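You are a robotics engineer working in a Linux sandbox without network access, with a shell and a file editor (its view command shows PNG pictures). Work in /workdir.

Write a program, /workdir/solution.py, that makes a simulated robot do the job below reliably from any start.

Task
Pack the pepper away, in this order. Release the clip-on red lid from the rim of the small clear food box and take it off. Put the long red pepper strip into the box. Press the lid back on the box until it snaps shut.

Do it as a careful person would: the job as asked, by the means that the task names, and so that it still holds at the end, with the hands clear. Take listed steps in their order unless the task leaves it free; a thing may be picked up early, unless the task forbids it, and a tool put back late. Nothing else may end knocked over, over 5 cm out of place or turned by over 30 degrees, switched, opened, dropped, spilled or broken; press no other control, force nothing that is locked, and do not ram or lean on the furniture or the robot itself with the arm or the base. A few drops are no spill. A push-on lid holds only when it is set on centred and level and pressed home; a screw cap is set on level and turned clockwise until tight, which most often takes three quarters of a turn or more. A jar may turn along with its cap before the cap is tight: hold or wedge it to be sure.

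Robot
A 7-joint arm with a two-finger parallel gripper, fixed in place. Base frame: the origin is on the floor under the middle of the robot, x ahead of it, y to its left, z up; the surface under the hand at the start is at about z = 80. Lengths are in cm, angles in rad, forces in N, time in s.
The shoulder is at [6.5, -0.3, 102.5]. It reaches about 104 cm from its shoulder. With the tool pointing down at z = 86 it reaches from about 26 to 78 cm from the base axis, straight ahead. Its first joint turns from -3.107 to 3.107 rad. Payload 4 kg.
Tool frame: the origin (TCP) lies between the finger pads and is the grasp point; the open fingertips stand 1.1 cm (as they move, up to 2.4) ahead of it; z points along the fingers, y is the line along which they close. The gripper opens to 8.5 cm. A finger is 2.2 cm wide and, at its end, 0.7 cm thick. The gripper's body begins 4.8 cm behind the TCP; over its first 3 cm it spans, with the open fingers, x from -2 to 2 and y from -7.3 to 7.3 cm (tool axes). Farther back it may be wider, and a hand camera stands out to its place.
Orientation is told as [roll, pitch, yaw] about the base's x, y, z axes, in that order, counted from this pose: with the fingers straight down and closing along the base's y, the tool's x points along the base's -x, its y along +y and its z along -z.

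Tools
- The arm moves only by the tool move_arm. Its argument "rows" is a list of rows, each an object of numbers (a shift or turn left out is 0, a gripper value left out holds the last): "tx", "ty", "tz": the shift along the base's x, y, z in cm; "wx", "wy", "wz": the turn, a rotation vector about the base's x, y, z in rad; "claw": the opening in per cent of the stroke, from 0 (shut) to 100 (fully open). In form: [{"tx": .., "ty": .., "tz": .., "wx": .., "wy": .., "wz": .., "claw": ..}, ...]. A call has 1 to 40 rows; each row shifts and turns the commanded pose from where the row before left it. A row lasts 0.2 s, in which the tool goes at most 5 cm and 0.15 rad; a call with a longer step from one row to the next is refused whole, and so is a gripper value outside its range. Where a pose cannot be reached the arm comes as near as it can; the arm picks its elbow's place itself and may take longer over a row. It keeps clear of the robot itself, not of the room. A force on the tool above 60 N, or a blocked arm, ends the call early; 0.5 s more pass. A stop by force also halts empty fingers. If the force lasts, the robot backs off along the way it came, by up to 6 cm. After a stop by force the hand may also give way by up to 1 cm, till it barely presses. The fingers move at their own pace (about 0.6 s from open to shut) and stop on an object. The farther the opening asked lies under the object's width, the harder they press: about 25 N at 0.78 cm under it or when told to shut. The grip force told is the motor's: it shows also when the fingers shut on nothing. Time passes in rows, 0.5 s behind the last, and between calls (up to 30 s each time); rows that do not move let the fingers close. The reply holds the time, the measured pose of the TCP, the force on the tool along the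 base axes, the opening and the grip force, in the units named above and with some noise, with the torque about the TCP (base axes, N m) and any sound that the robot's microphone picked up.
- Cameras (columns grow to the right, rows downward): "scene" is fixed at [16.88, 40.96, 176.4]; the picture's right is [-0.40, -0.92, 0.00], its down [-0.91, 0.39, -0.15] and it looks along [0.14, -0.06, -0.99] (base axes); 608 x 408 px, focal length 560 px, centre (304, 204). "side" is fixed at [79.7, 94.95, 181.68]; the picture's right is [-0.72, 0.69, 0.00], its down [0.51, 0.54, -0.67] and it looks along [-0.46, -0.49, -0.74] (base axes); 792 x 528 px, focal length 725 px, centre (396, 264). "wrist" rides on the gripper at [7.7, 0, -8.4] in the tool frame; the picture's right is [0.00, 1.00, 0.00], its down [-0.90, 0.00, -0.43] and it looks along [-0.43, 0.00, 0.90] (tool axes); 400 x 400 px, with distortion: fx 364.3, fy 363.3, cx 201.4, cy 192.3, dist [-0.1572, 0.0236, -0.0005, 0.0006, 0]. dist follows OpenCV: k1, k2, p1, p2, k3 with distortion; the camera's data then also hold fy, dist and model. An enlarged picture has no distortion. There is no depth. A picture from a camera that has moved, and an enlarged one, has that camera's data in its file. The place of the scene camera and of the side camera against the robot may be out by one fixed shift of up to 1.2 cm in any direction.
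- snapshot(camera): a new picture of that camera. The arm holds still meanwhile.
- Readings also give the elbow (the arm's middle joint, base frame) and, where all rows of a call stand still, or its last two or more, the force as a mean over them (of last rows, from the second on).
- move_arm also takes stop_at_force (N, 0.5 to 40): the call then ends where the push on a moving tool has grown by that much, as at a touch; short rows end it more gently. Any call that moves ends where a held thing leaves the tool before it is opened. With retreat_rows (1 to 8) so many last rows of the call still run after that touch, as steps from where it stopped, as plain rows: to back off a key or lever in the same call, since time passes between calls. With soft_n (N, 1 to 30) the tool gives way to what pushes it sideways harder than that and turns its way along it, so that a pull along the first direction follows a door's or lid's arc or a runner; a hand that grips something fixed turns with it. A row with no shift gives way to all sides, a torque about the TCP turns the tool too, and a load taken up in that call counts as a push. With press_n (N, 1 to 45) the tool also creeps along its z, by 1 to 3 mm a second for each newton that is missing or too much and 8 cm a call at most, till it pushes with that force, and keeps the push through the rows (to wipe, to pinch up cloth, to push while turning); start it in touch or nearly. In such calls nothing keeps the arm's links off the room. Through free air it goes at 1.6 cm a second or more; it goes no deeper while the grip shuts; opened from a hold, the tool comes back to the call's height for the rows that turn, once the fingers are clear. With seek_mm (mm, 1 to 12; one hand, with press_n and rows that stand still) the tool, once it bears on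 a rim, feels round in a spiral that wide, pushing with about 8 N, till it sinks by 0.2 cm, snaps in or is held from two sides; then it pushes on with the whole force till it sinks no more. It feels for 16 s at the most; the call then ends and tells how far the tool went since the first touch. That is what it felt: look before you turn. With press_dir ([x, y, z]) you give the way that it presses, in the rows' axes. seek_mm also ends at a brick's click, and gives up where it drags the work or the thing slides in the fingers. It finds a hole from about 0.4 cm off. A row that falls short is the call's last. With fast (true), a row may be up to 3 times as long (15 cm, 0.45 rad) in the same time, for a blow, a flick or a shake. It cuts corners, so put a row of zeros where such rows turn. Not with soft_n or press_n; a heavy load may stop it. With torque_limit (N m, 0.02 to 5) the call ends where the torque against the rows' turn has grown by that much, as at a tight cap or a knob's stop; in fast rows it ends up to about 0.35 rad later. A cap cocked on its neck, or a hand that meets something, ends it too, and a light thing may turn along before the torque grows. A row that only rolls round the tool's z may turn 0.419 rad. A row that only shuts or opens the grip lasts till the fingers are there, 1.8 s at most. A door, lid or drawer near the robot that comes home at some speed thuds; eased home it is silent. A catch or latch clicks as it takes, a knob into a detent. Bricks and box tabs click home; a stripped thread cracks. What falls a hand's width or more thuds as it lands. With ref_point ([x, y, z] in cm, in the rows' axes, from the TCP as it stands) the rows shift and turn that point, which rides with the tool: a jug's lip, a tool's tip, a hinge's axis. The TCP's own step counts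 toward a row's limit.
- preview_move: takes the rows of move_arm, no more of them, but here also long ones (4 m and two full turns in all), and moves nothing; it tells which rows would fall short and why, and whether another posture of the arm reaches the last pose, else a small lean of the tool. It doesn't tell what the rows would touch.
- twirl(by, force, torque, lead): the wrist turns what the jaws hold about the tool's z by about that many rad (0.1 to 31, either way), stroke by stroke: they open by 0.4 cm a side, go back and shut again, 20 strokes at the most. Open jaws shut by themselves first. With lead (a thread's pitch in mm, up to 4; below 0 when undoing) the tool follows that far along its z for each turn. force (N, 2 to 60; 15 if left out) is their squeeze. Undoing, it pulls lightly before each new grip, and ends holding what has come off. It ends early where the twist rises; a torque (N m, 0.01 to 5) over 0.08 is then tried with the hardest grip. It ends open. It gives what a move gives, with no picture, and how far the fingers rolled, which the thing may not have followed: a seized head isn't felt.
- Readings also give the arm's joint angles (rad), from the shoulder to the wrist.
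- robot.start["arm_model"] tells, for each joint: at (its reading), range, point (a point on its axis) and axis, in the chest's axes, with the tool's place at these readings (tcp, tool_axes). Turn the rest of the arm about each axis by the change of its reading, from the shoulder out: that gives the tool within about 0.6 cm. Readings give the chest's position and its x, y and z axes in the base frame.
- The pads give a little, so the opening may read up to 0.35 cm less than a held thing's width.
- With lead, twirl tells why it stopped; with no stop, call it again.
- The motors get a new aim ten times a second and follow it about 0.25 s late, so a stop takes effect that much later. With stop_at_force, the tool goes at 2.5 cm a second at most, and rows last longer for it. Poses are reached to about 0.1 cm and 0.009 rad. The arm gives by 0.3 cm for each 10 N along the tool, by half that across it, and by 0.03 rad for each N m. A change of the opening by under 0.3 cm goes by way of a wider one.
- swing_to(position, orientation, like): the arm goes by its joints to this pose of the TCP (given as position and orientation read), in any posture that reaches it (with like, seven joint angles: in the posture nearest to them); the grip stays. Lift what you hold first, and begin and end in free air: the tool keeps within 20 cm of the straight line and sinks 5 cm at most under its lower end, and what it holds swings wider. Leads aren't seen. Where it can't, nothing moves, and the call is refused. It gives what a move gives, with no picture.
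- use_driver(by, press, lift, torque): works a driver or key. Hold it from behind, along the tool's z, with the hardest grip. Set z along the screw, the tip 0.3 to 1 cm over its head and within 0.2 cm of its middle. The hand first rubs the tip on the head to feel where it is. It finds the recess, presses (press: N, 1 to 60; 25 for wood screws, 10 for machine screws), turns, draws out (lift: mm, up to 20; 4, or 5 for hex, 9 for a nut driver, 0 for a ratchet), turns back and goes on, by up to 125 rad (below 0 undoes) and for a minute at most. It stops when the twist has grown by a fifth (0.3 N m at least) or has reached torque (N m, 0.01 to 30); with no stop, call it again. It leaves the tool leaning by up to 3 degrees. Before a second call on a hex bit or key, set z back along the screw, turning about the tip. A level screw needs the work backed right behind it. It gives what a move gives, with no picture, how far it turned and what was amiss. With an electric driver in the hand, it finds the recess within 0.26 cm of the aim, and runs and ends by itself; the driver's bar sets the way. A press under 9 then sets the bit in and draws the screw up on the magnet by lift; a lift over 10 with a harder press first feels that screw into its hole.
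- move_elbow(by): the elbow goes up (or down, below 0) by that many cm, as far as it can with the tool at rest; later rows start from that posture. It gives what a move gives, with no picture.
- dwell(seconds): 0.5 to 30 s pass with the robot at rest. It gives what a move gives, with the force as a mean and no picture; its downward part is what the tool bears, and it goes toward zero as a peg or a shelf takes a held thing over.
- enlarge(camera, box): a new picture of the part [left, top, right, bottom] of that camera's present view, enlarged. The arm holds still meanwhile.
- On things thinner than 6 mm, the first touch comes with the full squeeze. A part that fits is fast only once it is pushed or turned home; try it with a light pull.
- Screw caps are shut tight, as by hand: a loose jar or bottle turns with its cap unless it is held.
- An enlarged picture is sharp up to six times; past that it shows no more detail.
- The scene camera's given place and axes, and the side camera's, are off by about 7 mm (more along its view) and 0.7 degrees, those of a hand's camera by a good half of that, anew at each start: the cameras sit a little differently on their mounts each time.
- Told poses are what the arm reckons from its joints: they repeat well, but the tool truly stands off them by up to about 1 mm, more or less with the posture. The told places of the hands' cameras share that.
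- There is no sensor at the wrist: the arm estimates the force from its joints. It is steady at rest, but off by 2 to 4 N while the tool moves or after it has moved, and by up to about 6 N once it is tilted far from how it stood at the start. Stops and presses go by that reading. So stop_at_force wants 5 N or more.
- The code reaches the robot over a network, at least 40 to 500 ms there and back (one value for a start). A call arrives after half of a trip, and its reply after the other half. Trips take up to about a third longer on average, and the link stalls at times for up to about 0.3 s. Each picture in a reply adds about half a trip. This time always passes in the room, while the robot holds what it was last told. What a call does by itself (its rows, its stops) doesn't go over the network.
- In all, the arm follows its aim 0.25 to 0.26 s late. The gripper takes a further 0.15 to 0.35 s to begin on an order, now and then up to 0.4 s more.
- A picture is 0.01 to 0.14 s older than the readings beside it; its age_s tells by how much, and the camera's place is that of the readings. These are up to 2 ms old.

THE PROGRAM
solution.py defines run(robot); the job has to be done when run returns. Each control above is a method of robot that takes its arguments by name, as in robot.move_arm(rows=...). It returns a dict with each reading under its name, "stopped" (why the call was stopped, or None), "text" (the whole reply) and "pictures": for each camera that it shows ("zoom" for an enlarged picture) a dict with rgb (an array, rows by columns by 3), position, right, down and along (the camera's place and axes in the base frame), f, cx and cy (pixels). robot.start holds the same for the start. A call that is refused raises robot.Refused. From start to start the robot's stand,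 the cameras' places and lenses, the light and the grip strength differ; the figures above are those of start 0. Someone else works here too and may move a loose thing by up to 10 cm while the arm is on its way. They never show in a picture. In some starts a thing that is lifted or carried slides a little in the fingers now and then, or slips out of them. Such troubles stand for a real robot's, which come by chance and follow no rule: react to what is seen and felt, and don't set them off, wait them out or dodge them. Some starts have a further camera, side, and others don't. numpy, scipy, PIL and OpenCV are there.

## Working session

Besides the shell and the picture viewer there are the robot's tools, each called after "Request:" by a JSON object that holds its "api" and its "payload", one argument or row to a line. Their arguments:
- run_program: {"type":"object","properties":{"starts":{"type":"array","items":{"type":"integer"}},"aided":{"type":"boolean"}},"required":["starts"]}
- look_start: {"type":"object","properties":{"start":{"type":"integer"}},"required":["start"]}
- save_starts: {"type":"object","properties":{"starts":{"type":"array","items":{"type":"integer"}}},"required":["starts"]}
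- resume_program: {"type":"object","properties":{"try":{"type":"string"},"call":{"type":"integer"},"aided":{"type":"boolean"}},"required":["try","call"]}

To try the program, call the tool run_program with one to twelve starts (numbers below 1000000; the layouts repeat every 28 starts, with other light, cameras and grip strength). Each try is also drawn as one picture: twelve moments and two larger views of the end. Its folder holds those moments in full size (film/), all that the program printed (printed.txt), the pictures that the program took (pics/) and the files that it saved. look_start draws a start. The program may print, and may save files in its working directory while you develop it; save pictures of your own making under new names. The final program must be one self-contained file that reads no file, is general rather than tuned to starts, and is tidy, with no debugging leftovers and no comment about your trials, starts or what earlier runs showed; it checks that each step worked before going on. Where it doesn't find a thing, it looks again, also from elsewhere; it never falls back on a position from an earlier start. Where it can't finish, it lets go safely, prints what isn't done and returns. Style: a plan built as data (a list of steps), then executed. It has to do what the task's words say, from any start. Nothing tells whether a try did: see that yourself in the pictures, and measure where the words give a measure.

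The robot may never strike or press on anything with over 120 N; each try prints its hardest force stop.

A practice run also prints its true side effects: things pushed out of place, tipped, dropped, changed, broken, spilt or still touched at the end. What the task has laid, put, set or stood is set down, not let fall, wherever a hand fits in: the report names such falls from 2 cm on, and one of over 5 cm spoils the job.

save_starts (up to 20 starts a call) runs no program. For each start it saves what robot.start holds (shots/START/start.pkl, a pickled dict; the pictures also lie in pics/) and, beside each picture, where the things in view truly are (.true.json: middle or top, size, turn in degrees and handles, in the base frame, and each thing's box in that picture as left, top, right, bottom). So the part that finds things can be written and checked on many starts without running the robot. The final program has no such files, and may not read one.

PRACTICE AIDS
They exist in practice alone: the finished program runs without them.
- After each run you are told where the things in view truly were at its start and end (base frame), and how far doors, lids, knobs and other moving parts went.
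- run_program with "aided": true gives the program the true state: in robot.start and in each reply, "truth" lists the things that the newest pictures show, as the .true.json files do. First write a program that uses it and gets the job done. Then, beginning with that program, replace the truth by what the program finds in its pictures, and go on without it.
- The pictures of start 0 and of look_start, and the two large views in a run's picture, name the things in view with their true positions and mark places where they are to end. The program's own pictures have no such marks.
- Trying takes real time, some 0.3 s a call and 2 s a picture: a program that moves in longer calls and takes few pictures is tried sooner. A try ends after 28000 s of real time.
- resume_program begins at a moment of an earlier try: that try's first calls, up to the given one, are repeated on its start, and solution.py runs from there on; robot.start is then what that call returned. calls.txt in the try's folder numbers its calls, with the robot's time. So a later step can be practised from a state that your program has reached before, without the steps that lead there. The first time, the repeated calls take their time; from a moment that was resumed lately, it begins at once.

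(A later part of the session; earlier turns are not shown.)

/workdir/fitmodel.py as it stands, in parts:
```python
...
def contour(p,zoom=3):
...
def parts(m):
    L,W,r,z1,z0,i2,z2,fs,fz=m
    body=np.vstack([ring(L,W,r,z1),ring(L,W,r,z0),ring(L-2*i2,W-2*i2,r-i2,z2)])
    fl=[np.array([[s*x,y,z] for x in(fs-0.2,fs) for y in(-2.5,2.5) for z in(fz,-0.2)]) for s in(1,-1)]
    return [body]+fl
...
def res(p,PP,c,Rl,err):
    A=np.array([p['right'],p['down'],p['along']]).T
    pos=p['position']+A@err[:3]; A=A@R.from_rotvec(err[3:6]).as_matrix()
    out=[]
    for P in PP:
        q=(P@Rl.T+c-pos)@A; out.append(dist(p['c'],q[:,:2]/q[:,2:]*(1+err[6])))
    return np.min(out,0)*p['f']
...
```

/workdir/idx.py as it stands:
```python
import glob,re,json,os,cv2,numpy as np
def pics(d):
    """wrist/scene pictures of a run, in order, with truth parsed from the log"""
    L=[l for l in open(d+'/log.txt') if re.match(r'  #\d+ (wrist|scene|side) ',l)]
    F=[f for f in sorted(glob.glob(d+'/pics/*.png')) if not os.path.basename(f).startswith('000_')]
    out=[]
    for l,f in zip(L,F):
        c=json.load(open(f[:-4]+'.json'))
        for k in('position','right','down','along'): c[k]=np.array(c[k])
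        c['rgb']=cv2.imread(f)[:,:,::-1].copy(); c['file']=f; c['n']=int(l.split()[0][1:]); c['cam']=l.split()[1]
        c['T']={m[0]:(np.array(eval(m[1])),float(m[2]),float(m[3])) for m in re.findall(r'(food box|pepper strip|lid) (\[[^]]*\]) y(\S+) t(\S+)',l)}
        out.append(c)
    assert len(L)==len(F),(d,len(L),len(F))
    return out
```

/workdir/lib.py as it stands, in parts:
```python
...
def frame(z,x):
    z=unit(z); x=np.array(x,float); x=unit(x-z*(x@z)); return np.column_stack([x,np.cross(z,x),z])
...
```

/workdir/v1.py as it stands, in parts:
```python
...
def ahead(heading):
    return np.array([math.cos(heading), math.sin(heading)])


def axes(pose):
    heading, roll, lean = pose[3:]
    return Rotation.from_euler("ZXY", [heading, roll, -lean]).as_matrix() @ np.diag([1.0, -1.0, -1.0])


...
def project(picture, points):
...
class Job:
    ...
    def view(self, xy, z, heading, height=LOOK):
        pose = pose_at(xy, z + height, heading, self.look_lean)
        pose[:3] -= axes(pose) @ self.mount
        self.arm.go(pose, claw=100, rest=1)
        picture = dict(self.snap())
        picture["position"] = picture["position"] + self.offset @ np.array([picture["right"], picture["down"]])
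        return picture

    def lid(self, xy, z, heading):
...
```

```bash
cd /workdir; cat > fm2.py <<'E'
from fitmodel import *
runs=['runs/028_start%d'%s for s in (4,5,6,8,9,10,11,14)]
D=[]
for d in runs:
    P=[p for p in pics(d) if p['cam']=='wrist']
    T=P[0]['T']['lid']; P=[p for p in P if np.allclose(p['T']['lid'][0],T[0]) and p['n']<20]
    for p in P: p['c'],_=contour(p)
    D.append((T,P))
m0=np.array([17,9.8,3,0.5,-0.8,0.3,0.8,8.7,-1.8])
K=10
def rr(p,PP,T,e): return res(p,PP,T[0]+[e[7],e[8],0],R.from_euler('z',math.radians(T[1])+e[9]).as_matrix(),e)
def f(x):
    PP=parts(x[:9]); o=[(x[:9]-m0)*2]
    for k,(T,P) in enumerate(D):
        e=x[9+K*k:9+K*k+K]
        for p in P: o.append(rr(p,PP,T,e))
        o.append(e/[1,1,1,.02,.02,.02,.002,1,1,.1]*0.6)
    return np.concatenate(o)
x=np.r_[m0,np.zeros(K*len(D))]
for fs in (10,2,0.5):
    r=least_squares(f,x,loss='cauchy',f_scale=fs,x_scale='jac',max_nfev=20); x=r.x
    print(np.round(x[:9],3),np.median(abs(r.fun)))
np.set_printoptions(suppress=True,linewidth=150)
print(np.round(x[9:].reshape(-1,K),3))
PP=parts(x[:9])
for k,(T,P) in enumerate(D): print([round(float(np.median(abs(rr(p,PP,T,x[9+K*k:9+K*k+K])))),2) for p in P])
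# overlay
T,P=D[1]; e=x[9+K:9+2*K]; ims=[]
for p in (P[1],P[-2],P[-1]):
    im=cv2.resize(p['rgb'],None,fx=1.3,fy=1.3); _,c=contour(p); r=rr(p,PP,T,e)
    for q,v in zip(c,r): cv2.circle(im,tuple(np.int32(q*1.3)),2,(0,255,0) if abs(v)<0.7 else (0,0,255) if v<0 else (255,255,0),-1)
    ims.append(im)
cv2.imwrite('v/a.png',np.hstack(ims)[:,:,::-1])
E
time python3 fm2.py;  python3 -c "
import json,glob
for t in json.load(open(glob.glob('shots/0/pics/*scene.true.json')[0]))['things']:
    print(t)
" 2>&1 | cut -c1-250 | head -20
```

```text
[16.585  9.572  2.649  0.497 -0.934  0.368  0.722  8.595 -1.715] 0.3884525798929569
[16.607  9.618  2.674  0.48  -0.942  0.336  0.76   8.619 -1.701] 0.31919781375206
[16.846  9.693  2.879  0.689 -0.843  0.3    0.801  8.74  -1.502] 0.2145484745102688
[[ 0.203 -0.424  0.205  0.003  0.001  0.003 -0.015  0.     0.172 -0.003]
 [ 0.134  0.402  0.958  0.004  0.002  0.003  0.     0.087  0.04  -0.002]
 [ 0.071 -0.09  -0.174  0.002  0.003 -0.001  0.001  0.162  0.001 -0.004]
 [ 0.379  0.177 -0.448  0.011 -0.003 -0.006 -0.005 -0.163 -0.052  0.002]
 [-0.009  0.296 -0.481  0.009  0.005  0.007  0.001  0.012 -0.054 -0.001]
 [-0.2    0.512 -0.724  0.004  0.     0.002 -0.     0.001 -0.003 -0.001]
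 [-0.386 -0.041 -0.186 -0.002  0.01   0.001 -0.006 -0.048  0.091 -0.   ]
 [-0.647 -0.012 -0.795  0.009  0.017  0.004 -0.009  0.024 -0.005 -0.002]]
[0.3, 0.22, 0.14, 0.23, 0.17, 2.12, 0.21]
[0.18, 0.15, 0.16, 0.16, 0.38, 0.26]
[0.13, 0.28, 0.18, 0.16, 0.74, 0.21]
[0.17, 0.14, 0.16, 0.23, 0.56, 0.66]
[0.24, 0.16, 0.11, 0.16, 0.27, 0.26]
[0.12, 0.63, 0.13, 0.17, 0.18, 0.38, 0.38]
[0.16, 0.12, 0.25, 0.19, 0.32, 0.26]
[0.27, 0.19, 0.25, 0.17, 0.33, 0.34]
{'name': 'food box', 'centre': [19.1, 50.2, 83.0], 'size': [16.2, 9.0, 6.1], 'yaw': -45.0, 'tilt': 0, 'foot_top_z': [80.0, 86.1]}
{'name': 'pepper strip', 'centre': [50.9, 45.3, 81.2], 'size': [7.4, 2.5, 1.6], 'yaw': -45.0, 'tilt': 1, 'foot_top_z': [80.4, 82.0], 'box': [191, 110, 213, 148]}
{'name': 'lid', 'centre': [19.1, 50.2, 85.9], 'size': [17.0, 9.8, 1.7], 'yaw': -45.0, 'tilt': 0, 'foot_top_z': [85.1, 86.8], 'box': [200, 251, 285, 363]}
{'name': 'utensil drawer', 'centre': [31.6, 41.0, 70.2], 'handles': [[16.5, 25.8, 71.5]], 'moves': 'slides', 'axis': [-0.71, -0.71, 0.0], 'now': 0.0, 'shut_open': [0.0, 33.0], 'box': [358, 259, 381, 300]}
real	0m44.015s
user	0m52.297s
sys	0m0.666s
```

View /workdir/v/a.png

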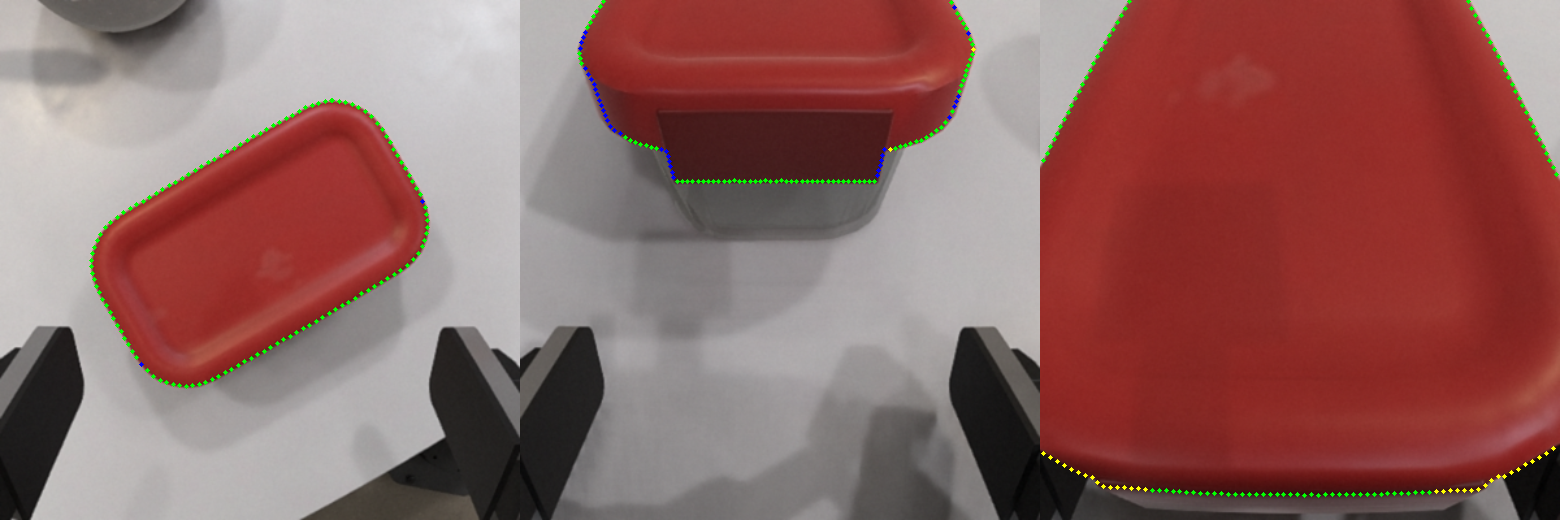

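```bash
cd /workdir; cat > boxdata.py <<'E'
import glob,re,pickle,numpy as np,cv2,math
from idx import pics
import v1
def load():
    out=[]
    for d in sorted(glob.glob('runs/02[78]_start*')):
        P=pics(d); t=open(d+'/log.txt').read()
        m=re.search(r'OFFSET \[(.*)\]',t); off=np.array([float(v) for v in m.group(1).split()])
        L=[float(v) for v in re.findall(r"'length': ([\d.]+)",t)]
        dz=25*(17/L[1]-1)
        sc=[i for i,p in enumerate(P) if p['cam']=='scene']
        if len(sc)<2: continue
        for kind,i in (('open25',sc[0]-2),('open38',sc[0]-1),('hover',sc[1]-4),('pep25',sc[1]-2),('pep25b',sc[1]-1)):
            p=P[i]
            if 'food box' not in p['T']: continue
            p['position']=p['position']+off@np.array([p['right'],p['down']])-dz*p['along']
            p['kind']=kind; p['run']=d[5:]; out.append(p)
    return out
if __name__=='__main__':
    D=load(); pickle.dump(D,open('boxdata.pkl','wb')); print(len(D))
    import matplotlib; matplotlib.use('Agg'); import matplotlib.pyplot as plt
E
python3 boxdata.py 2>&1 | tail -2
cat > b1.py <<'E'
import pickle,numpy as np,cv2,math,v1
D=pickle.load(open('boxdata.pkl','rb'))
ims=[]
for p in [p for p in D if p['kind']=='open25'][:12]:
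    c,yaw,_=p['T']['food box']; a=v1.ahead(math.radians(yaw)); b=np.array([-a[1],a[0]])
    u,v=np.meshgrid(np.arange(-6,6,0.05),np.arange(-9.5,9.5,0.05))
    xy=c[:2]+v[...,None]*a+u[...,None]*b
    X,Y=v1.project(p,np.dstack([xy,np.full(u.shape,86.1)]))
    g=cv2.remap(p['rgb'].astype(np.float32).mean(2),X.astype(np.float32),Y.astype(np.float32),cv2.INTER_CUBIC)
    g=np.clip((g/np.median(g)-0.65)/0.6*255,0,255).astype(np.uint8)
    g=cv2.cvtColor(g,cv2.COLOR_GRAY2BGR)
    for x,y in((4.5,0),(-4.5,0),(0,8.1),(0,-8.1)): cv2.circle(g,(int((x+6)/.05),int((y+9.5)/.05)),2,(0,0,255),-1)
    ims.append(g)
cv2.imwrite('v/a.png',np.vstack([np.hstack(ims[:6]),np.hstack(ims[6:12])]))
E
python3 b1.py
```

```text
    ^^^^^^^^^^^^^^^^^
ModuleNotFoundError: No module named 'matplotlib'
```

View /workdir/v/a.png

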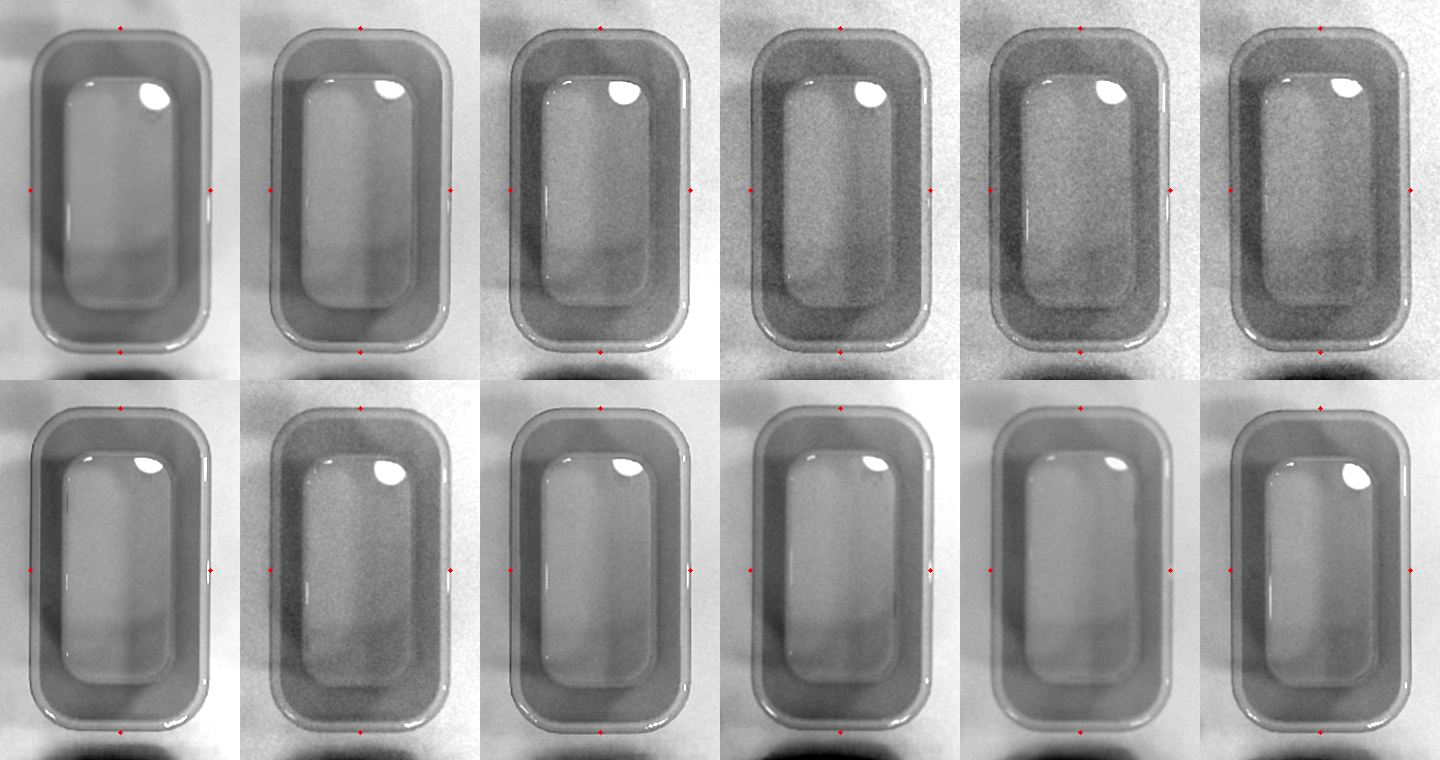

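```bash
cd /workdir; mkdir -p src; cat > src/a_head.py <<'E'
"""Pack the pepper away: unclip the red lid, lay the pepper strip in the box, snap the lid shut.

Lengths are in cm, angles in rad. A pose is [x, y, z, heading, roll, lean] with its own z pointing up;
the hand's heading is the side that its camera is on, and a positive lean raises that side.
"""
import math
import re

import cv2
import numpy as np
from scipy.ndimage import map_coordinates
from scipy.optimize import least_squares, minimize
from scipy.spatial.transform import Rotation

SHOULDER = np.array([6.5, -0.3, 102.5])
COUNTER = 80.0
RIM = COUNTER + 6.1                  # top of the box, and middle of a lid that lies loose on it
LID_SHUT = RIM - 0.2
LID_DOWN = COUNTER + 1.8             # middle of the lid as it stands on its two flaps
PEPPER_DOWN = COUNTER + 1.2
BOX_SIZE = (16.2, 9.0, 2.6)          # length, width, corner radius
LID_SIZE = (17.0, 9.8, 3.0)
PEPPER_SIZE = (7.2, 2.4)


class Trouble(Exception):
    """A step did not go as it should."""


# ---------------------------------------------------------------- geometry

def wrap(angle, period=2 * math.pi):
    return (angle + period / 2) % period - period / 2


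def ahead(heading):
    return np.array([math.cos(heading), math.sin(heading)])


def bearing(place):
    return math.atan2(place[1] - SHOULDER[1], place[0] - SHOULDER[0])


def gap(one, other):
    return float(np.linalg.norm(np.subtract(one[:2], other[:2])))


def pose_at(xy, z, heading=0.0, roll=0.0, lean=0.0):
    return np.array([xy[0], xy[1], z, heading, roll, lean], float)


def turn_of(pose):
    return Rotation.from_euler("ZXY", [pose[3], pose[4], -pose[5]])


def placed(pose, points):
    """Points given in the pose's own axes, in the base frame."""
    return turn_of(pose).apply(points) + pose[:3]


def pose_from(place, turn):
    heading, roll, pitch = turn.as_euler("ZXY")
    return np.array([*place, heading, roll, -pitch])


def compose(outer, inner):
    return pose_from(placed(outer, inner[:3]), turn_of(outer) * turn_of(inner))


def inverse(pose):
    back = turn_of(pose).inv()
    return pose_from(-back.apply(pose[:3]), back)


def tilt(pose):
    return math.hypot(pose[4], pose[5])


def rounded(length, width, radius, spacing):
    """Points round a rectangle with rounded corners, and their outward normals."""
    x, y = length / 2 - radius, width / 2 - radius
    quarter = [(x, along, 0.0) for along in np.arange(spacing / 2, y, spacing)]
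    quarter += [(x, y, angle) for angle in np.linspace(0, math.pi / 2, round(radius * math.pi / 2 / spacing) + 1)]
    quarter += [(along, y, math.pi / 2) for along in np.arange(spacing / 2, x, spacing)]
    quarter = np.array(quarter)
    normals = np.column_stack([np.cos(quarter[:, 2]), np.sin(quarter[:, 2])])
    mirrors = [(1, 1), (-1, 1), (-1, -1), (1, -1)]
    return (np.vstack([(quarter[:, :2] + radius * normals) * mirror for mirror in mirrors]),
            np.vstack([normals * mirror for mirror in mirrors]))


def ring(size, inset, z, spacing=0.4):
    points, _ = rounded(size[0] - 2 * inset, size[1] - 2 * inset, size[2] - inset, spacing)
    return np.column_stack([points, np.full(len(points), z)])


LID_PARTS = [np.vstack([ring(LID_SIZE, 0.3, 0.85), ring(LID_SIZE, 0, 0.55), ring(LID_SIZE, 0, -0.85)])] + [
    np.array([(end * x, y, z) for x in (8.5, 8.75) for y in (-2.5, 2.5) for z in (-1.55, -0.2)]) for end in (1, -1)]


E
cat > src/b_see.py <<'E'
# ---------------------------------------------------------------- seeing

class View:
    """One picture with its camera. `error` shifts and turns the camera on its mount."""

    def __init__(self, picture, error=np.zeros(6)):
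        self.rgb = picture["rgb"].astype(np.float32)
        self.lens = np.array([[picture["f"], 0, picture["cx"]],
                              [0, picture.get("fy", picture["f"]), picture["cy"]], [0, 0, 1]], float)
        self.dist = np.zeros(5) if picture.get("dist") is None else np.array(picture["dist"], float)
        self.told_place = np.array(picture["position"], float)
        self.told_axes = np.array([picture["right"], picture["down"], picture["along"]], float).T
        self.correct(error)

    def correct(self, error):
        self.place = self.told_place + self.told_axes @ error[:3]
        self.axes = self.told_axes @ Rotation.from_rotvec(error[3:]).as_matrix()

    def rays(self, pixels):
        """Pixels as (right, down) per unit of depth."""
        return cv2.undistortPoints(np.asarray(pixels, float).reshape(-1, 1, 2), self.lens, self.dist).reshape(-1, 2)

    def rays_to(self, points):
        local = (points - self.place) @ self.axes
        return local[..., :2] / np.maximum(local[..., 2:], 0.5)

    def on_plane(self, rays, z):
        ways = np.column_stack([rays, np.ones(len(rays))]) @ self.axes.T
        return self.place[:2] + ways[:, :2] * (z - self.place[2]) / np.minimum(ways[:, 2:], -1e-3)

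    def top_view(self, xy, z, reach, cell):
        """The picture laid on the level z round xy (columns along x, rows along y), and where it shows anything."""
        steps = np.arange(-round(reach / cell), round(reach / cell) + 1) * cell
        x, y = np.meshgrid(xy[0] + steps, xy[1] + steps)
        u, v = np.moveaxis(self.rays_to(np.dstack([x, y, np.full(x.shape, z)])), 2, 0)
        k1, k2, p1, p2, k3 = self.dist
        r = u * u + v * v
        gain = 1 + k1 * r + k2 * r ** 2 + k3 * r ** 3
        column = self.lens[0, 2] + self.lens[0, 0] * (u * gain + 2 * p1 * u * v + p2 * (r + 2 * u * u))
        row = self.lens[1, 2] + self.lens[1, 1] * (v * gain + p1 * (r + 2 * v * v) + 2 * p2 * u * v)
        seen = (r < 1) & (column > 0) & (row > 0) & (column < self.rgb.shape[1] - 1) & (row < self.rgb.shape[0] - 1)
        return cv2.remap(self.rgb, column.astype(np.float32), row.astype(np.float32), cv2.INTER_LINEAR), seen


def is_red(rgb):
    red, green, blue = cv2.split(rgb)
    return red - np.maximum(green, blue) - np.maximum(green - blue, 0) > 0.16 * (red + green + blue) + 4


class Blob:
    """A red patch: its outline as rays, and its measures if it lies at the level z."""

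    def __init__(self, view, pixels, inside, z):
        rays = view.rays(pixels)
        self.view, self.whole = view, inside.all()
        self.rays = rays[inside][::max(1, inside.sum() // 150)]
        self.points = view.on_plane(rays, z).astype(np.float32)
        centre, size, angle = cv2.minAreaRect(self.points)
        self.xy, self.length, self.width = np.array(centre), max(size), min(size)
        self.yaw = math.radians(angle if size[0] > size[1] else angle + 90)
        self.area = cv2.contourArea(self.points)

    def unlike(self, length, width, fill):
        """How far the measures are from the given ones, 0 for none."""
        ratios = np.array([self.length / length, self.width / width, self.area / (length * width * fill)])
        return np.abs(np.log(ratios + 1e-6)).sum()


def red_blobs(view, z, zoom=3):
    mask = is_red(cv2.resize(cv2.GaussianBlur(view.rgb, (0, 0), 0.8), None, fx=zoom, fy=zoom))
    contours, _ = cv2.findContours(mask.astype(np.uint8), cv2.RETR_EXTERNAL, cv2.CHAIN_APPROX_NONE)
    blobs = []
    for contour in contours:
        pixels = contour[:, 0]
        inside = (pixels > zoom).all(axis=1) & (pixels < np.array(mask.shape[::-1]) - 1 - zoom).all(axis=1)
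        if inside.sum() > 15 * zoom:
            blobs.append(Blob(view, (pixels + 0.5) / zoom - 0.5, inside, z))
    return blobs


def outside_hull(points, corners):
    """Signed distance of points from the convex hull of corners."""
    hull = corners[cv2.convexHull((corners * 1000).astype(np.float32), returnPoints=False)[:, 0]]
    edges = np.roll(hull, -1, axis=0) - hull
    normals = edges[:, ::-1] * [1, -1] / (np.linalg.norm(edges, axis=1, keepdims=True) + 1e-12)
    return (points @ normals.T - (normals * hull).sum(axis=1)).max(axis=1)


def off_lid(blob, pose):
    """Pixels by which each point of the blob's outline lies outside a lid at this pose."""
    turn = turn_of(pose).as_matrix()
    parts = [outside_hull(blob.rays, blob.view.rays_to(part @ turn.T + pose[:3])) for part in LID_PARTS]
    return np.min(parts, axis=0) * blob.view.lens[0, 0]


def robust_fit(misses, guess, spread):
    """The values near guess (within about spread) that make most of the misses (pixels) small."""
    guess, spread = np.array(guess, float), np.array(spread, float)
    values = np.zeros(len(guess))
    for scale in (20, 6, 2, 0.7, 0.7):
        weights = 1 / np.sqrt(1 + (misses(guess + values * spread) / scale) ** 2)
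        values = least_squares(lambda v: np.concatenate([weights * misses(guess + v * spread), v]), values,
                               method="lm", max_nfev=8 * len(guess)).x
    return guess + values * spread


def fit_lid(blobs, guess, spread):
    """The lid's pose from its outlines, and the share of the outlines that agrees with it."""
    def misses(pose):
        return np.concatenate([off_lid(blob, pose) for blob in blobs])
    pose = robust_fit(misses, guess, spread)
    return pose, np.mean(np.abs(misses(pose)) < 1.2)


def fit_camera(blobs, guess):
    """The hand camera's error on its mount, from several views of the shut lid."""
    def misses(values):
        for blob in blobs:
            blob.view.correct(values[:6])
        return np.concatenate([off_lid(blob, pose_at(values[6:8], LID_SHUT, values[8])) for blob in blobs])
    values = robust_fit(misses, [0] * 6 + [guess[0], guess[1], guess[3]], [.2, .2, .4, .003, .003, .003, 9, 9, 1])
    return values[:6], np.mean(np.abs(misses(values)) < 1.2)


def fit_box(view, xy, reach=22.0, cell=0.1):
    """The clear box's pose, by the two steps from light to dark along its rim, and how well they show (up to 1)."""
    rgb, seen = view.top_view(xy, RIM, reach, cell)
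    grey = cv2.GaussianBlur(rgb.mean(axis=2), (0, 0), 0.8)
    hidden = ~seen | is_red(rgb) | (grey < 0.3 * np.percentile(grey[seen], 80))
    slopes = np.dstack(np.gradient(np.log(grey + 5))[::-1])
    slopes /= np.linalg.norm(slopes, axis=2, keepdims=True) + 0.015
    slopes[cv2.dilate(hidden.astype(np.uint8), np.ones((7, 7), np.uint8)) > 0] = 0
    edges = [rounded(BOX_SIZE[0] - 2 * inset, BOX_SIZE[1] - 2 * inset, BOX_SIZE[2] - inset, cell) for inset in (0, 0.45)]
    points, normals = (np.vstack(part) for part in zip(*edges))

    def turned(yaw):
        turn = np.array([ahead(yaw), ahead(yaw + math.pi / 2)])
        return points @ turn / cell, normals @ turn

    def best_place(yaw):
        half = round(9 / cell)
        spots, ways = turned(yaw)
        pattern = np.zeros((2 * half + 1, 2 * half + 1, 2), np.float32)
        np.add.at(pattern, tuple(np.round(spots[:, ::-1] + half).astype(int).T), ways)
        _, top, _, (column, row) = cv2.minMaxLoc(cv2.matchTemplate(slopes, pattern, cv2.TM_CCORR))
        return top, column + half, row + half, yaw * 50

    def mismatch(values):
        spots, ways = turned(values[2] / 50)
        spots = (spots + values[:2])[:, ::-1].T
        return -sum(np.mean(map_coordinates(slopes[..., k], spots, order=1) * ways[:, k]) for k in (0, 1))

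    start = np.array(max(map(best_place, np.arange(0, math.pi, 0.03)))[1:])
    fit = minimize(mismatch, start, method="Nelder-Mead", options={"initial_simplex": start + np.eye(4, 3)})
    return pose_at(np.array(xy[:2]) + fit.x[:2] * cell - reach, RIM, fit.x[2] / 50), -fit.fun


E
cat src/a_head.py src/b_see.py > see.py
cat > b2.py <<'E'
import pickle,time
from see import *
D=pickle.load(open('boxdata.pkl','rb'))
import collections
R=collections.defaultdict(list)
t=time.time()
for p in D:
    c,yaw,_=p['T']['food box']
    v=View(p); mid=v.on_plane(np.zeros((1,2)),RIM)[0]
    b,s=fit_box(v,mid)
    a=ahead(math.radians(yaw)); e=b[:2]-c[:2]
    R[p['kind']].append('%s %.2f %.2f %.1f s%.2f'%(p['run'][9:],e@a,e@[-a[1],a[0]],math.degrees(wrap(b[3]-math.radians(yaw),math.pi)),s))
print((time.time()-t)/len(D))
for k in R: print(k,' | '.join(R[k]))
E
python3 b2.py
```

```text
0.8853418469429016
open25 0 0.08 0.02 -0.2 s0.66 | 1 0.02 0.02 -0.7 s0.67 | 2 0.02 -0.03 -0.2 s0.70 | 39 -0.00 0.06 -0.0 s0.68 | 10 -0.02 -0.04 0.2 s0.66 | 11 -0.04 -0.03 0.4 s0.68 | 12 -0.05 -0.02 -0.4 s0.70 | 13 -0.01 -0.01 -0.2 s0.68 | 14 0.03 -0.02 -0.0 s0.67 | 15 -0.10 0.11 -0.6 s0.68 | 4 -0.05 0.08 -0.2 s0.62 | 5 0.04 0.02 0.3 s0.68 | 6 0.09 0.05 -0.7 s0.67 | 7 0.06 -0.03 -0.3 s0.65 | 8 -0.05 -0.13 -0.2 s0.71 | 9 0.07 -0.07 0.2 s0.66
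open38 0 -0.03 -0.05 -0.3 s0.65 | 1 -0.05 -0.09 -0.8 s0.65 | 2 -0.00 -0.16 -0.2 s0.70 | 39 0.03 -0.02 -0.0 s0.68 | 10 -0.03 -0.06 0.2 s0.66 | 11 -0.12 -0.15 0.5 s0.67 | 12 -0.15 -0.02 -0.2 s0.71 | 13 -0.01 -0.07 -0.2 s0.67 | 14 0.06 -0.20 0.1 s0.68 | 15 -0.18 0.04 -0.4 s0.65 | 4 -0.06 0.07 -0.1 s0.60 | 5 0.03 0.02 0.3 s0.69 | 6 0.05 0.03 -0.8 s0.69 | 7 0.02 -0.14 -0.1 s0.63 | 8 -0.01 -0.16 -0.2 s0.71 | 9 0.12 -0.12 0.1 s0.66
hover 0 0.10 0.08 -0.4 s0.40 | 1 0.03 0.06 -0.8 s0.46 | 2 25.70 17.87 0.5 s0.21 | 39 0.00 0.02 -0.4 s0.38 | 10 -0.04 -0.09 0.3 s0.42 | 11 -0.04 -0.02 0.5 s0.47 | 12 -0.05 -0.03 -0.4 s0.48 | 13 0.02 0.05 -0.3 s0.41 | 14 -0.07 0.05 -0.4 s0.46 | 15 13.07 2.15 9.0 s0.17 | 4 -0.15 0.06 -0.2 s0.46 | 5 0.11 0.03 0.3 s0.34 | 6 0.12 0.09 -0.7 s0.46 | 7 0.11 0.04 -0.4 s0.42 | 8 -0.11 -0.14 -0.3 s0.48 | 9 0.01 -0.01 -0.1 s0.46
pep25 0 0.06 0.08 -0.1 s0.66 | 1 0.04 0.02 -0.7 s0.66 | 2 0.01 0.13 -0.7 s0.48 | 39 0.03 0.02 0.0 s0.69 | 10 -0.02 -0.04 0.2 s0.67 | 11 -0.06 -0.04 0.4 s0.66 | 12 -0.07 -0.01 -0.3 s0.70 | 13 0.01 -0.02 -0.2 s0.68 | 14 0.01 0.00 0.0 s0.67 | 15 -0.13 0.07 -0.6 s0.60 | 4 -0.07 0.09 -0.2 s0.62 | 5 0.03 0.03 0.2 s0.68 | 6 0.10 0.04 -0.7 s0.67 | 7 0.06 -0.02 -0.3 s0.65 | 8 -0.05 -0.17 -0.2 s0.70 | 9 0.07 -0.08 0.2 s0.67
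pep25b 0 0.03 0.07 -0.2 s0.67 | 1 0.01 0.05 -0.7 s0.66 | 2 0.04 0.14 -0.5 s0.50 | 39 0.03 0.03 -0.2 s0.67 | 10 -0.05 -0.05 0.3 s0.67 | 11 -0.03 -0.09 0.6 s0.68 | 12 -0.02 0.01 -0.4 s0.70 | 13 0.03 -0.04 -0.2 s0.68 | 14 0.01 -0.05 0.0 s0.68 | 15 -0.08 0.14 -0.3 s0.60 | 4 -0.04 0.08 -0.1 s0.62 | 5 0.05 0.02 0.2 s0.67 | 6 0.12 0.02 -0.7 s0.67 | 7 0.03 -0.06 -0.3 s0.65 | 8 -0.06 -0.12 -0.2 s0.70 | 9 0.08 -0.11 0.0 s0.66
```

```bash
cd /workdir; cat > l1.py <<'E'
import time,glob,sys
from see import *
from idx import pics
np.set_printoptions(suppress=True,linewidth=170,precision=2)
def hand_of(p):
    # hand pose from told camera data
    A=np.array([p['right'],p['down'],p['along']]).T
    M=np.array([[0,1,0],[-0.9021,0,-0.4316],[-0.4316,0,0.9021]]).T
    T=A@M.T
    pos=p['position']-T@[7.7,0,-8.4]
    return pose_from(pos,Rotation.from_matrix(T@np.diag([1,-1,-1])))
def big(v,z): return max(red_blobs(v,z),key=lambda b:b.area)
for d in sys.argv[1:]:
    P=[p for p in pics(d) if p['cam']=='wrist']
    T=P[0]['T']['lid']
    V=[p for p in P if np.allclose(p['T']['lid'][0],T[0]) and p['position'][2]>105 and p['n']<20]
    B=[big(View(p),86.4) for p in V]
    t=time.time()
    err,q=fit_camera(B,pose_at(B[0].xy,85.9,B[0].yaw))
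    print(d,len(V),'err',err[:3],np.degrees(err[3:]),round(q,2),round(time.time()-t,1))
    ref=None
    for p in P:
        if 'lid' not in p['T']: continue
        c,yaw,tl=p['T']['lid']; h=hand_of(p)
        v=View(p,err)
        bl=red_blobs(v,c[2])
        if not bl: continue
        b=max(bl,key=lambda b:b.area)
        if b.area<40: continue
        hd=h[3]+wrap(math.radians(yaw)-h[3],math.pi)
        inhand=abs(gap(h,c)-9.2)<1.5 and abs(h[2]-c[2])<3
        t=time.time()
        if inhand:
            g=compose(h,np.array([9.15,0,-0.55,0,0,0])); pose,q=fit_lid([b],g,[1,.1,1,.01,.01,.2])
        elif b.whole:
            pose,q=fit_lid([b],pose_at(b.xy,84,b.yaw),[9,9,9,1,.3,.3])
        else: continue
        e=pose[:3]-c; a=ahead(hd)
        print('  #%d %s e %.2f %.2f %.2f yaw %.1f roll %.1f lean %.1f (true tilt %d) q%.2f %.1fs'%(p['n'],'hand' if inhand else 'view',e[:2]@a,e[:2]@[-a[1],a[0]],e[2],math.degrees(wrap(pose[3]-hd,math.pi)),*np.degrees(pose[4:]),tl,q,time.time()-t), compose(inverse(h),pose) if inhand else '')
E
python3 l1.py runs/028_start14 runs/027_start2 runs/028_start5
```

```text
runs/028_start14 4 err [-0.19 -0.24 -1.08] [0.08 0.01 0.21] 1.0 0.2
  #2 view e -0.02 -0.05 0.00 yaw -0.0 roll 0.5 lean -0.0 (true tilt 0) q1.00 0.0s 
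  #4 view e 0.05 0.02 -0.06 yaw -0.0 roll -0.3 lean 0.9 (true tilt 0) q1.00 0.1s 
  #6 view e 0.00 -0.02 0.04 yaw 0.0 roll 0.9 lean -0.2 (true tilt 0) q1.00 0.0s 
  #8 view e 0.00 -0.03 0.02 yaw -0.0 roll 0.9 lean 0.1 (true tilt 0) q1.00 0.1s 
  #22 view e 0.02 0.03 -0.04 yaw -0.5 roll 1.2 lean -0.1 (true tilt 0) q1.00 0.0s 
  #27 hand e 0.05 -0.19 0.05 yaw -0.7 roll 0.4 lean 0.1 (true tilt 0) q0.96 0.0s [ 9.25 -0.22 -0.62 -0.01  0.01  0.  ]
  #29 hand e 0.06 -0.23 0.10 yaw -0.6 roll 0.7 lean 0.2 (true tilt 0) q0.95 0.0s [ 9.27 -0.22 -0.62 -0.01  0.01 -0.  ]
  #31 hand e 0.04 -0.18 0.07 yaw -0.0 roll 0.4 lean -0.3 (true tilt 0) q0.95 0.0s [ 9.27 -0.22 -0.62 -0.01  0.01  0.  ]
  #33 hand e -0.02 -0.17 0.06 yaw -0.6 roll 0.8 lean 0.4 (true tilt 1) q0.95 0.0s [ 9.25 -0.22 -0.63 -0.01  0.01  0.  ]
  #55 view e -17.42 -21.51 -11.27 yaw -60.4 roll 26.6 lean -69.2 (true tilt 0) q0.41 0.1s 
  #69 view e 0.00 -0.01 0.08 yaw -0.2 roll 0.9 lean -0.0 (true tilt 0) q1.00 0.0s 
  #74 hand e 0.06 -0.10 0.14 yaw -0.3 roll 0.4 lean -0.0 (true tilt 0) q0.95 0.0s [ 9.33 -0.18 -0.5  -0.    0.01 -0.  ]
  #76 hand e 0.08 -0.10 0.15 yaw -0.5 roll 0.6 lean -7.1 (true tilt 7) q0.92 0.1s [ 9.49 -0.19 -2.41 -0.01  0.   -0.12]
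  #78 hand e 0.09 -0.12 0.05 yaw -2.5 roll 14.3 lean -9.2 (true tilt 17) q0.95 0.0s [ 9.46 -0.17 -2.75 -0.01  0.   -0.16]
  #82 hand e 0.05 -0.14 0.06 yaw 0.0 roll -0.1 lean -9.2 (true tilt 9) q0.96 0.0s [ 9.45 -0.18 -2.76 -0.01  0.   -0.16]
  #87 view e -0.03 0.09 -0.02 yaw -0.1 roll 0.8 lean -0.3 (true tilt 0) q1.00 0.0s 
  #92 view e -0.03 0.03 0.01 yaw -0.3 roll 2.7 lean 0.3 (true tilt 0) q0.84 0.1s 
runs/027_start2 4 err [-0.22  0.04  0.79] [-0.04 -0.02  0.05] 1.0 0.2
  #2 view e 0.06 -0.10 0.02 yaw -0.4 roll 0.5 lean -0.0 (true tilt 0) q1.00 0.0s 
  #4 view e -0.01 0.10 0.01 yaw -0.4 roll -0.1 lean 0.6 (true tilt 0) q1.00 0.0s 
  #6 view e 0.02 -0.12 -0.01 yaw -0.4 roll 0.7 lean 0.1 (true tilt 0) q1.00 0.0s 
  #8 view e 0.03 -0.10 -0.01 yaw -0.4 roll 0.6 lean -0.1 (true tilt 0) q1.00 0.0s 
  #22 view e 0.01 -0.02 -0.10 yaw 0.0 roll 0.8 lean 0.0 (true tilt 0) q1.00 0.0s 
  #27 hand e 0.00 -0.13 0.05 yaw -0.4 roll 0.0 lean 0.2 (true tilt 0) q0.70 0.1s [ 9.05 -0.1  -0.65 -0.   -0.    0.  ]
  #29 hand e 0.04 -0.21 0.11 yaw -0.8 roll -0.0 lean 0.3 (true tilt 0) q0.74 0.1s [ 9.07 -0.11 -0.61 -0.   -0.    0.  ]
  #31 hand e 0.00 -0.19 0.19 yaw -0.9 roll -0.4 lean 0.3 (true tilt 0) q0.85 0.1s [ 9.12 -0.13 -0.58 -0.   -0.    0.  ]
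  #33 hand e 0.03 -0.23 0.19 yaw -0.9 roll -0.4 lean 0.5 (true tilt 0) q0.85 0.1s [ 9.1  -0.14 -0.58 -0.   -0.    0.  ]
  #68 view e 0.00 -0.04 0.02 yaw -0.8 roll 0.7 lean 0.4 (true tilt 0) q1.00 0.0s 
  #73 hand e -0.01 -0.22 0.20 yaw -0.3 roll -0.1 lean 0.4 (true tilt 0) q0.88 0.0s [ 9.16 -0.16 -0.47 -0.01 -0.01  0.01]
  #75 hand e -0.01 -0.20 0.17 yaw -0.1 roll -0.5 lean -0.1 (true tilt 0) q0.88 0.1s [ 9.19 -0.16 -0.48 -0.01 -0.01  0.  ]
  #77 hand e -0.18 -0.05 0.03 yaw -1.2 roll 13.4 lean 1.1 (true tilt 14) q0.64 0.1s [ 8.95 -0.04 -0.63 -0.01 -0.02  0.02]
  #81 hand e 0.07 -0.13 -0.03 yaw -0.1 roll -0.8 lean 3.2 (true tilt 5) q0.84 0.1s [ 9.15 -0.12 -0.   -0.   -0.01  0.05]
  #86 view e 0.12 -0.02 -0.17 yaw -0.7 roll 40.3 lean -1.0 (true tilt 40) q0.95 0.0s 
  #88 view e 0.03 -0.02 -0.16 yaw -0.0 roll 40.2 lean -0.0 (true tilt 40) q0.92 0.0s 
  #93 view e -0.04 -0.02 -0.14 yaw 0.5 roll 40.3 lean 1.4 (true tilt 40) q0.84 0.0s 
runs/028_start5 4 err [0.16 0.27 0.9 ] [-0.04  0.06  0.05] 1.0 0.3
  #2 view e -0.03 -0.09 0.02 yaw -0.0 roll -0.7 lean -0.3 (true tilt 0) q1.00 0.0s 
  #4 view e 0.04 0.09 0.01 yaw -0.0 roll -0.1 lean 0.0 (true tilt 0) q1.00 0.1s 
  #6 view e -0.02 -0.10 -0.00 yaw 0.0 roll 0.2 lean -0.1 (true tilt 0) q1.00 0.0s 
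  #8 view e -0.04 -0.09 -0.01 yaw -0.1 roll -0.3 lean -0.2 (true tilt 0) q1.00 0.0s 
  #22 view e -0.10 -0.10 -0.09 yaw 0.0 roll 0.0 lean -0.2 (true tilt 0) q1.00 0.0s 
  #27 hand e 0.07 -0.06 -0.13 yaw 0.0 roll -0.2 lean -2.4 (true tilt 0) q0.94 0.1s [ 9.29 -0.02 -0.82 -0.   -0.01 -0.04]
  #29 hand e 0.07 -0.13 -0.22 yaw 0.0 roll -0.3 lean -3.1 (true tilt 0) q0.93 0.1s [ 9.31 -0.01 -0.88 -0.   -0.01 -0.05]
  #31 hand e -0.19 -0.18 -2.35 yaw -0.6 roll -0.1 lean -24.0 (true tilt 1) q0.61 0.1s [ 9.07 -0.07 -3.09 -0.01  0.   -0.42]
  #33 hand e -0.23 -0.17 -2.35 yaw -0.4 roll -0.1 lean -24.3 (true tilt 1) q0.63 0.1s [ 9.08 -0.07 -3.11 -0.01  0.   -0.43]
  #55 view e -3.40 19.37 -3.98 yaw -63.2 roll 60.3 lean -61.4 (true tilt 0) q0.38 0.1s 
  #69 view e -0.07 -0.06 0.04 yaw 0.3 roll -0.2 lean -0.0 (true tilt 0) q1.00 0.0s 
  #74 hand e -0.22 -0.11 -2.40 yaw -0.4 roll 0.3 lean -25.1 (true tilt 0) q0.64 0.1s [ 9.08 -0.02 -3.05 -0.01  0.01 -0.43]
  #76 hand e -0.14 -0.12 -2.38 yaw -0.9 roll 0.0 lean -23.4 (true tilt 1) q0.61 0.1s [ 9.08 -0.01 -2.97 -0.01  0.01 -0.41]
  #78 hand e 0.09 -0.03 -0.32 yaw -0.0 roll 14.0 lean -4.2 (true tilt 14) q0.94 0.1s [ 9.37  0.01 -0.9   0.   -0.   -0.07]
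  #82 hand e 0.13 -0.10 -0.28 yaw -0.4 roll -0.1 lean -3.7 (true tilt 1) q0.93 0.1s [ 9.35  0.02 -0.87  0.   -0.   -0.07]
  #87 view e -0.02 -0.05 -0.10 yaw -0.3 roll -0.6 lean 0.1 (true tilt 0) q1.00 0.0s 
```

```bash
cd /workdir; cat > l2.py <<'E'
import sys
sys.argv=sys.argv[:1]
from l1 import *
ims=[]
for d in ['runs/028_start5','runs/027_start2','runs/028_start4','runs/028_start13']:
    P=[p for p in pics(d) if p['cam']=='wrist']
    T=P[0]['T']['lid']
    V=[p for p in P if np.allclose(p['T']['lid'][0],T[0]) and p['position'][2]>105 and p['n']<20]
    B=[big(View(p),86.4) for p in V]
    err,q=fit_camera(B,pose_at(B[0].xy,85.9,B[0].yaw))
    for p in [p for p in P if 26<p['n']<34][::2][:2]:
        v=View(p,err); b=big(v,86); h=hand_of(p)
        g=compose(h,np.array([9.15,0,-0.55,0,0,0]))
        r=off_lid(b,g)
        px=cv2.projectPoints(np.c_[b.rays,np.ones(len(r))],np.zeros(3),np.zeros(3),v.lens,v.dist)[0][:,0]
        im=p['rgb'].copy()
        for i,(q,x) in enumerate(zip(px,r)):
            cv2.circle(im,tuple(np.int32(q)),1,(0,255,0),-1)
            if i%10==0: cv2.putText(im,'%.0f'%x,tuple(np.int32(np.clip(q,12,375))),0,0.45,(0,120,255),1)
        ims.append(im)
cv2.imwrite('v/a.png',np.vstack([np.hstack(ims[0::2]),np.hstack(ims[1::2])])[:,:,::-1])
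E
python3 l2.py
```

```text
(no output)
```

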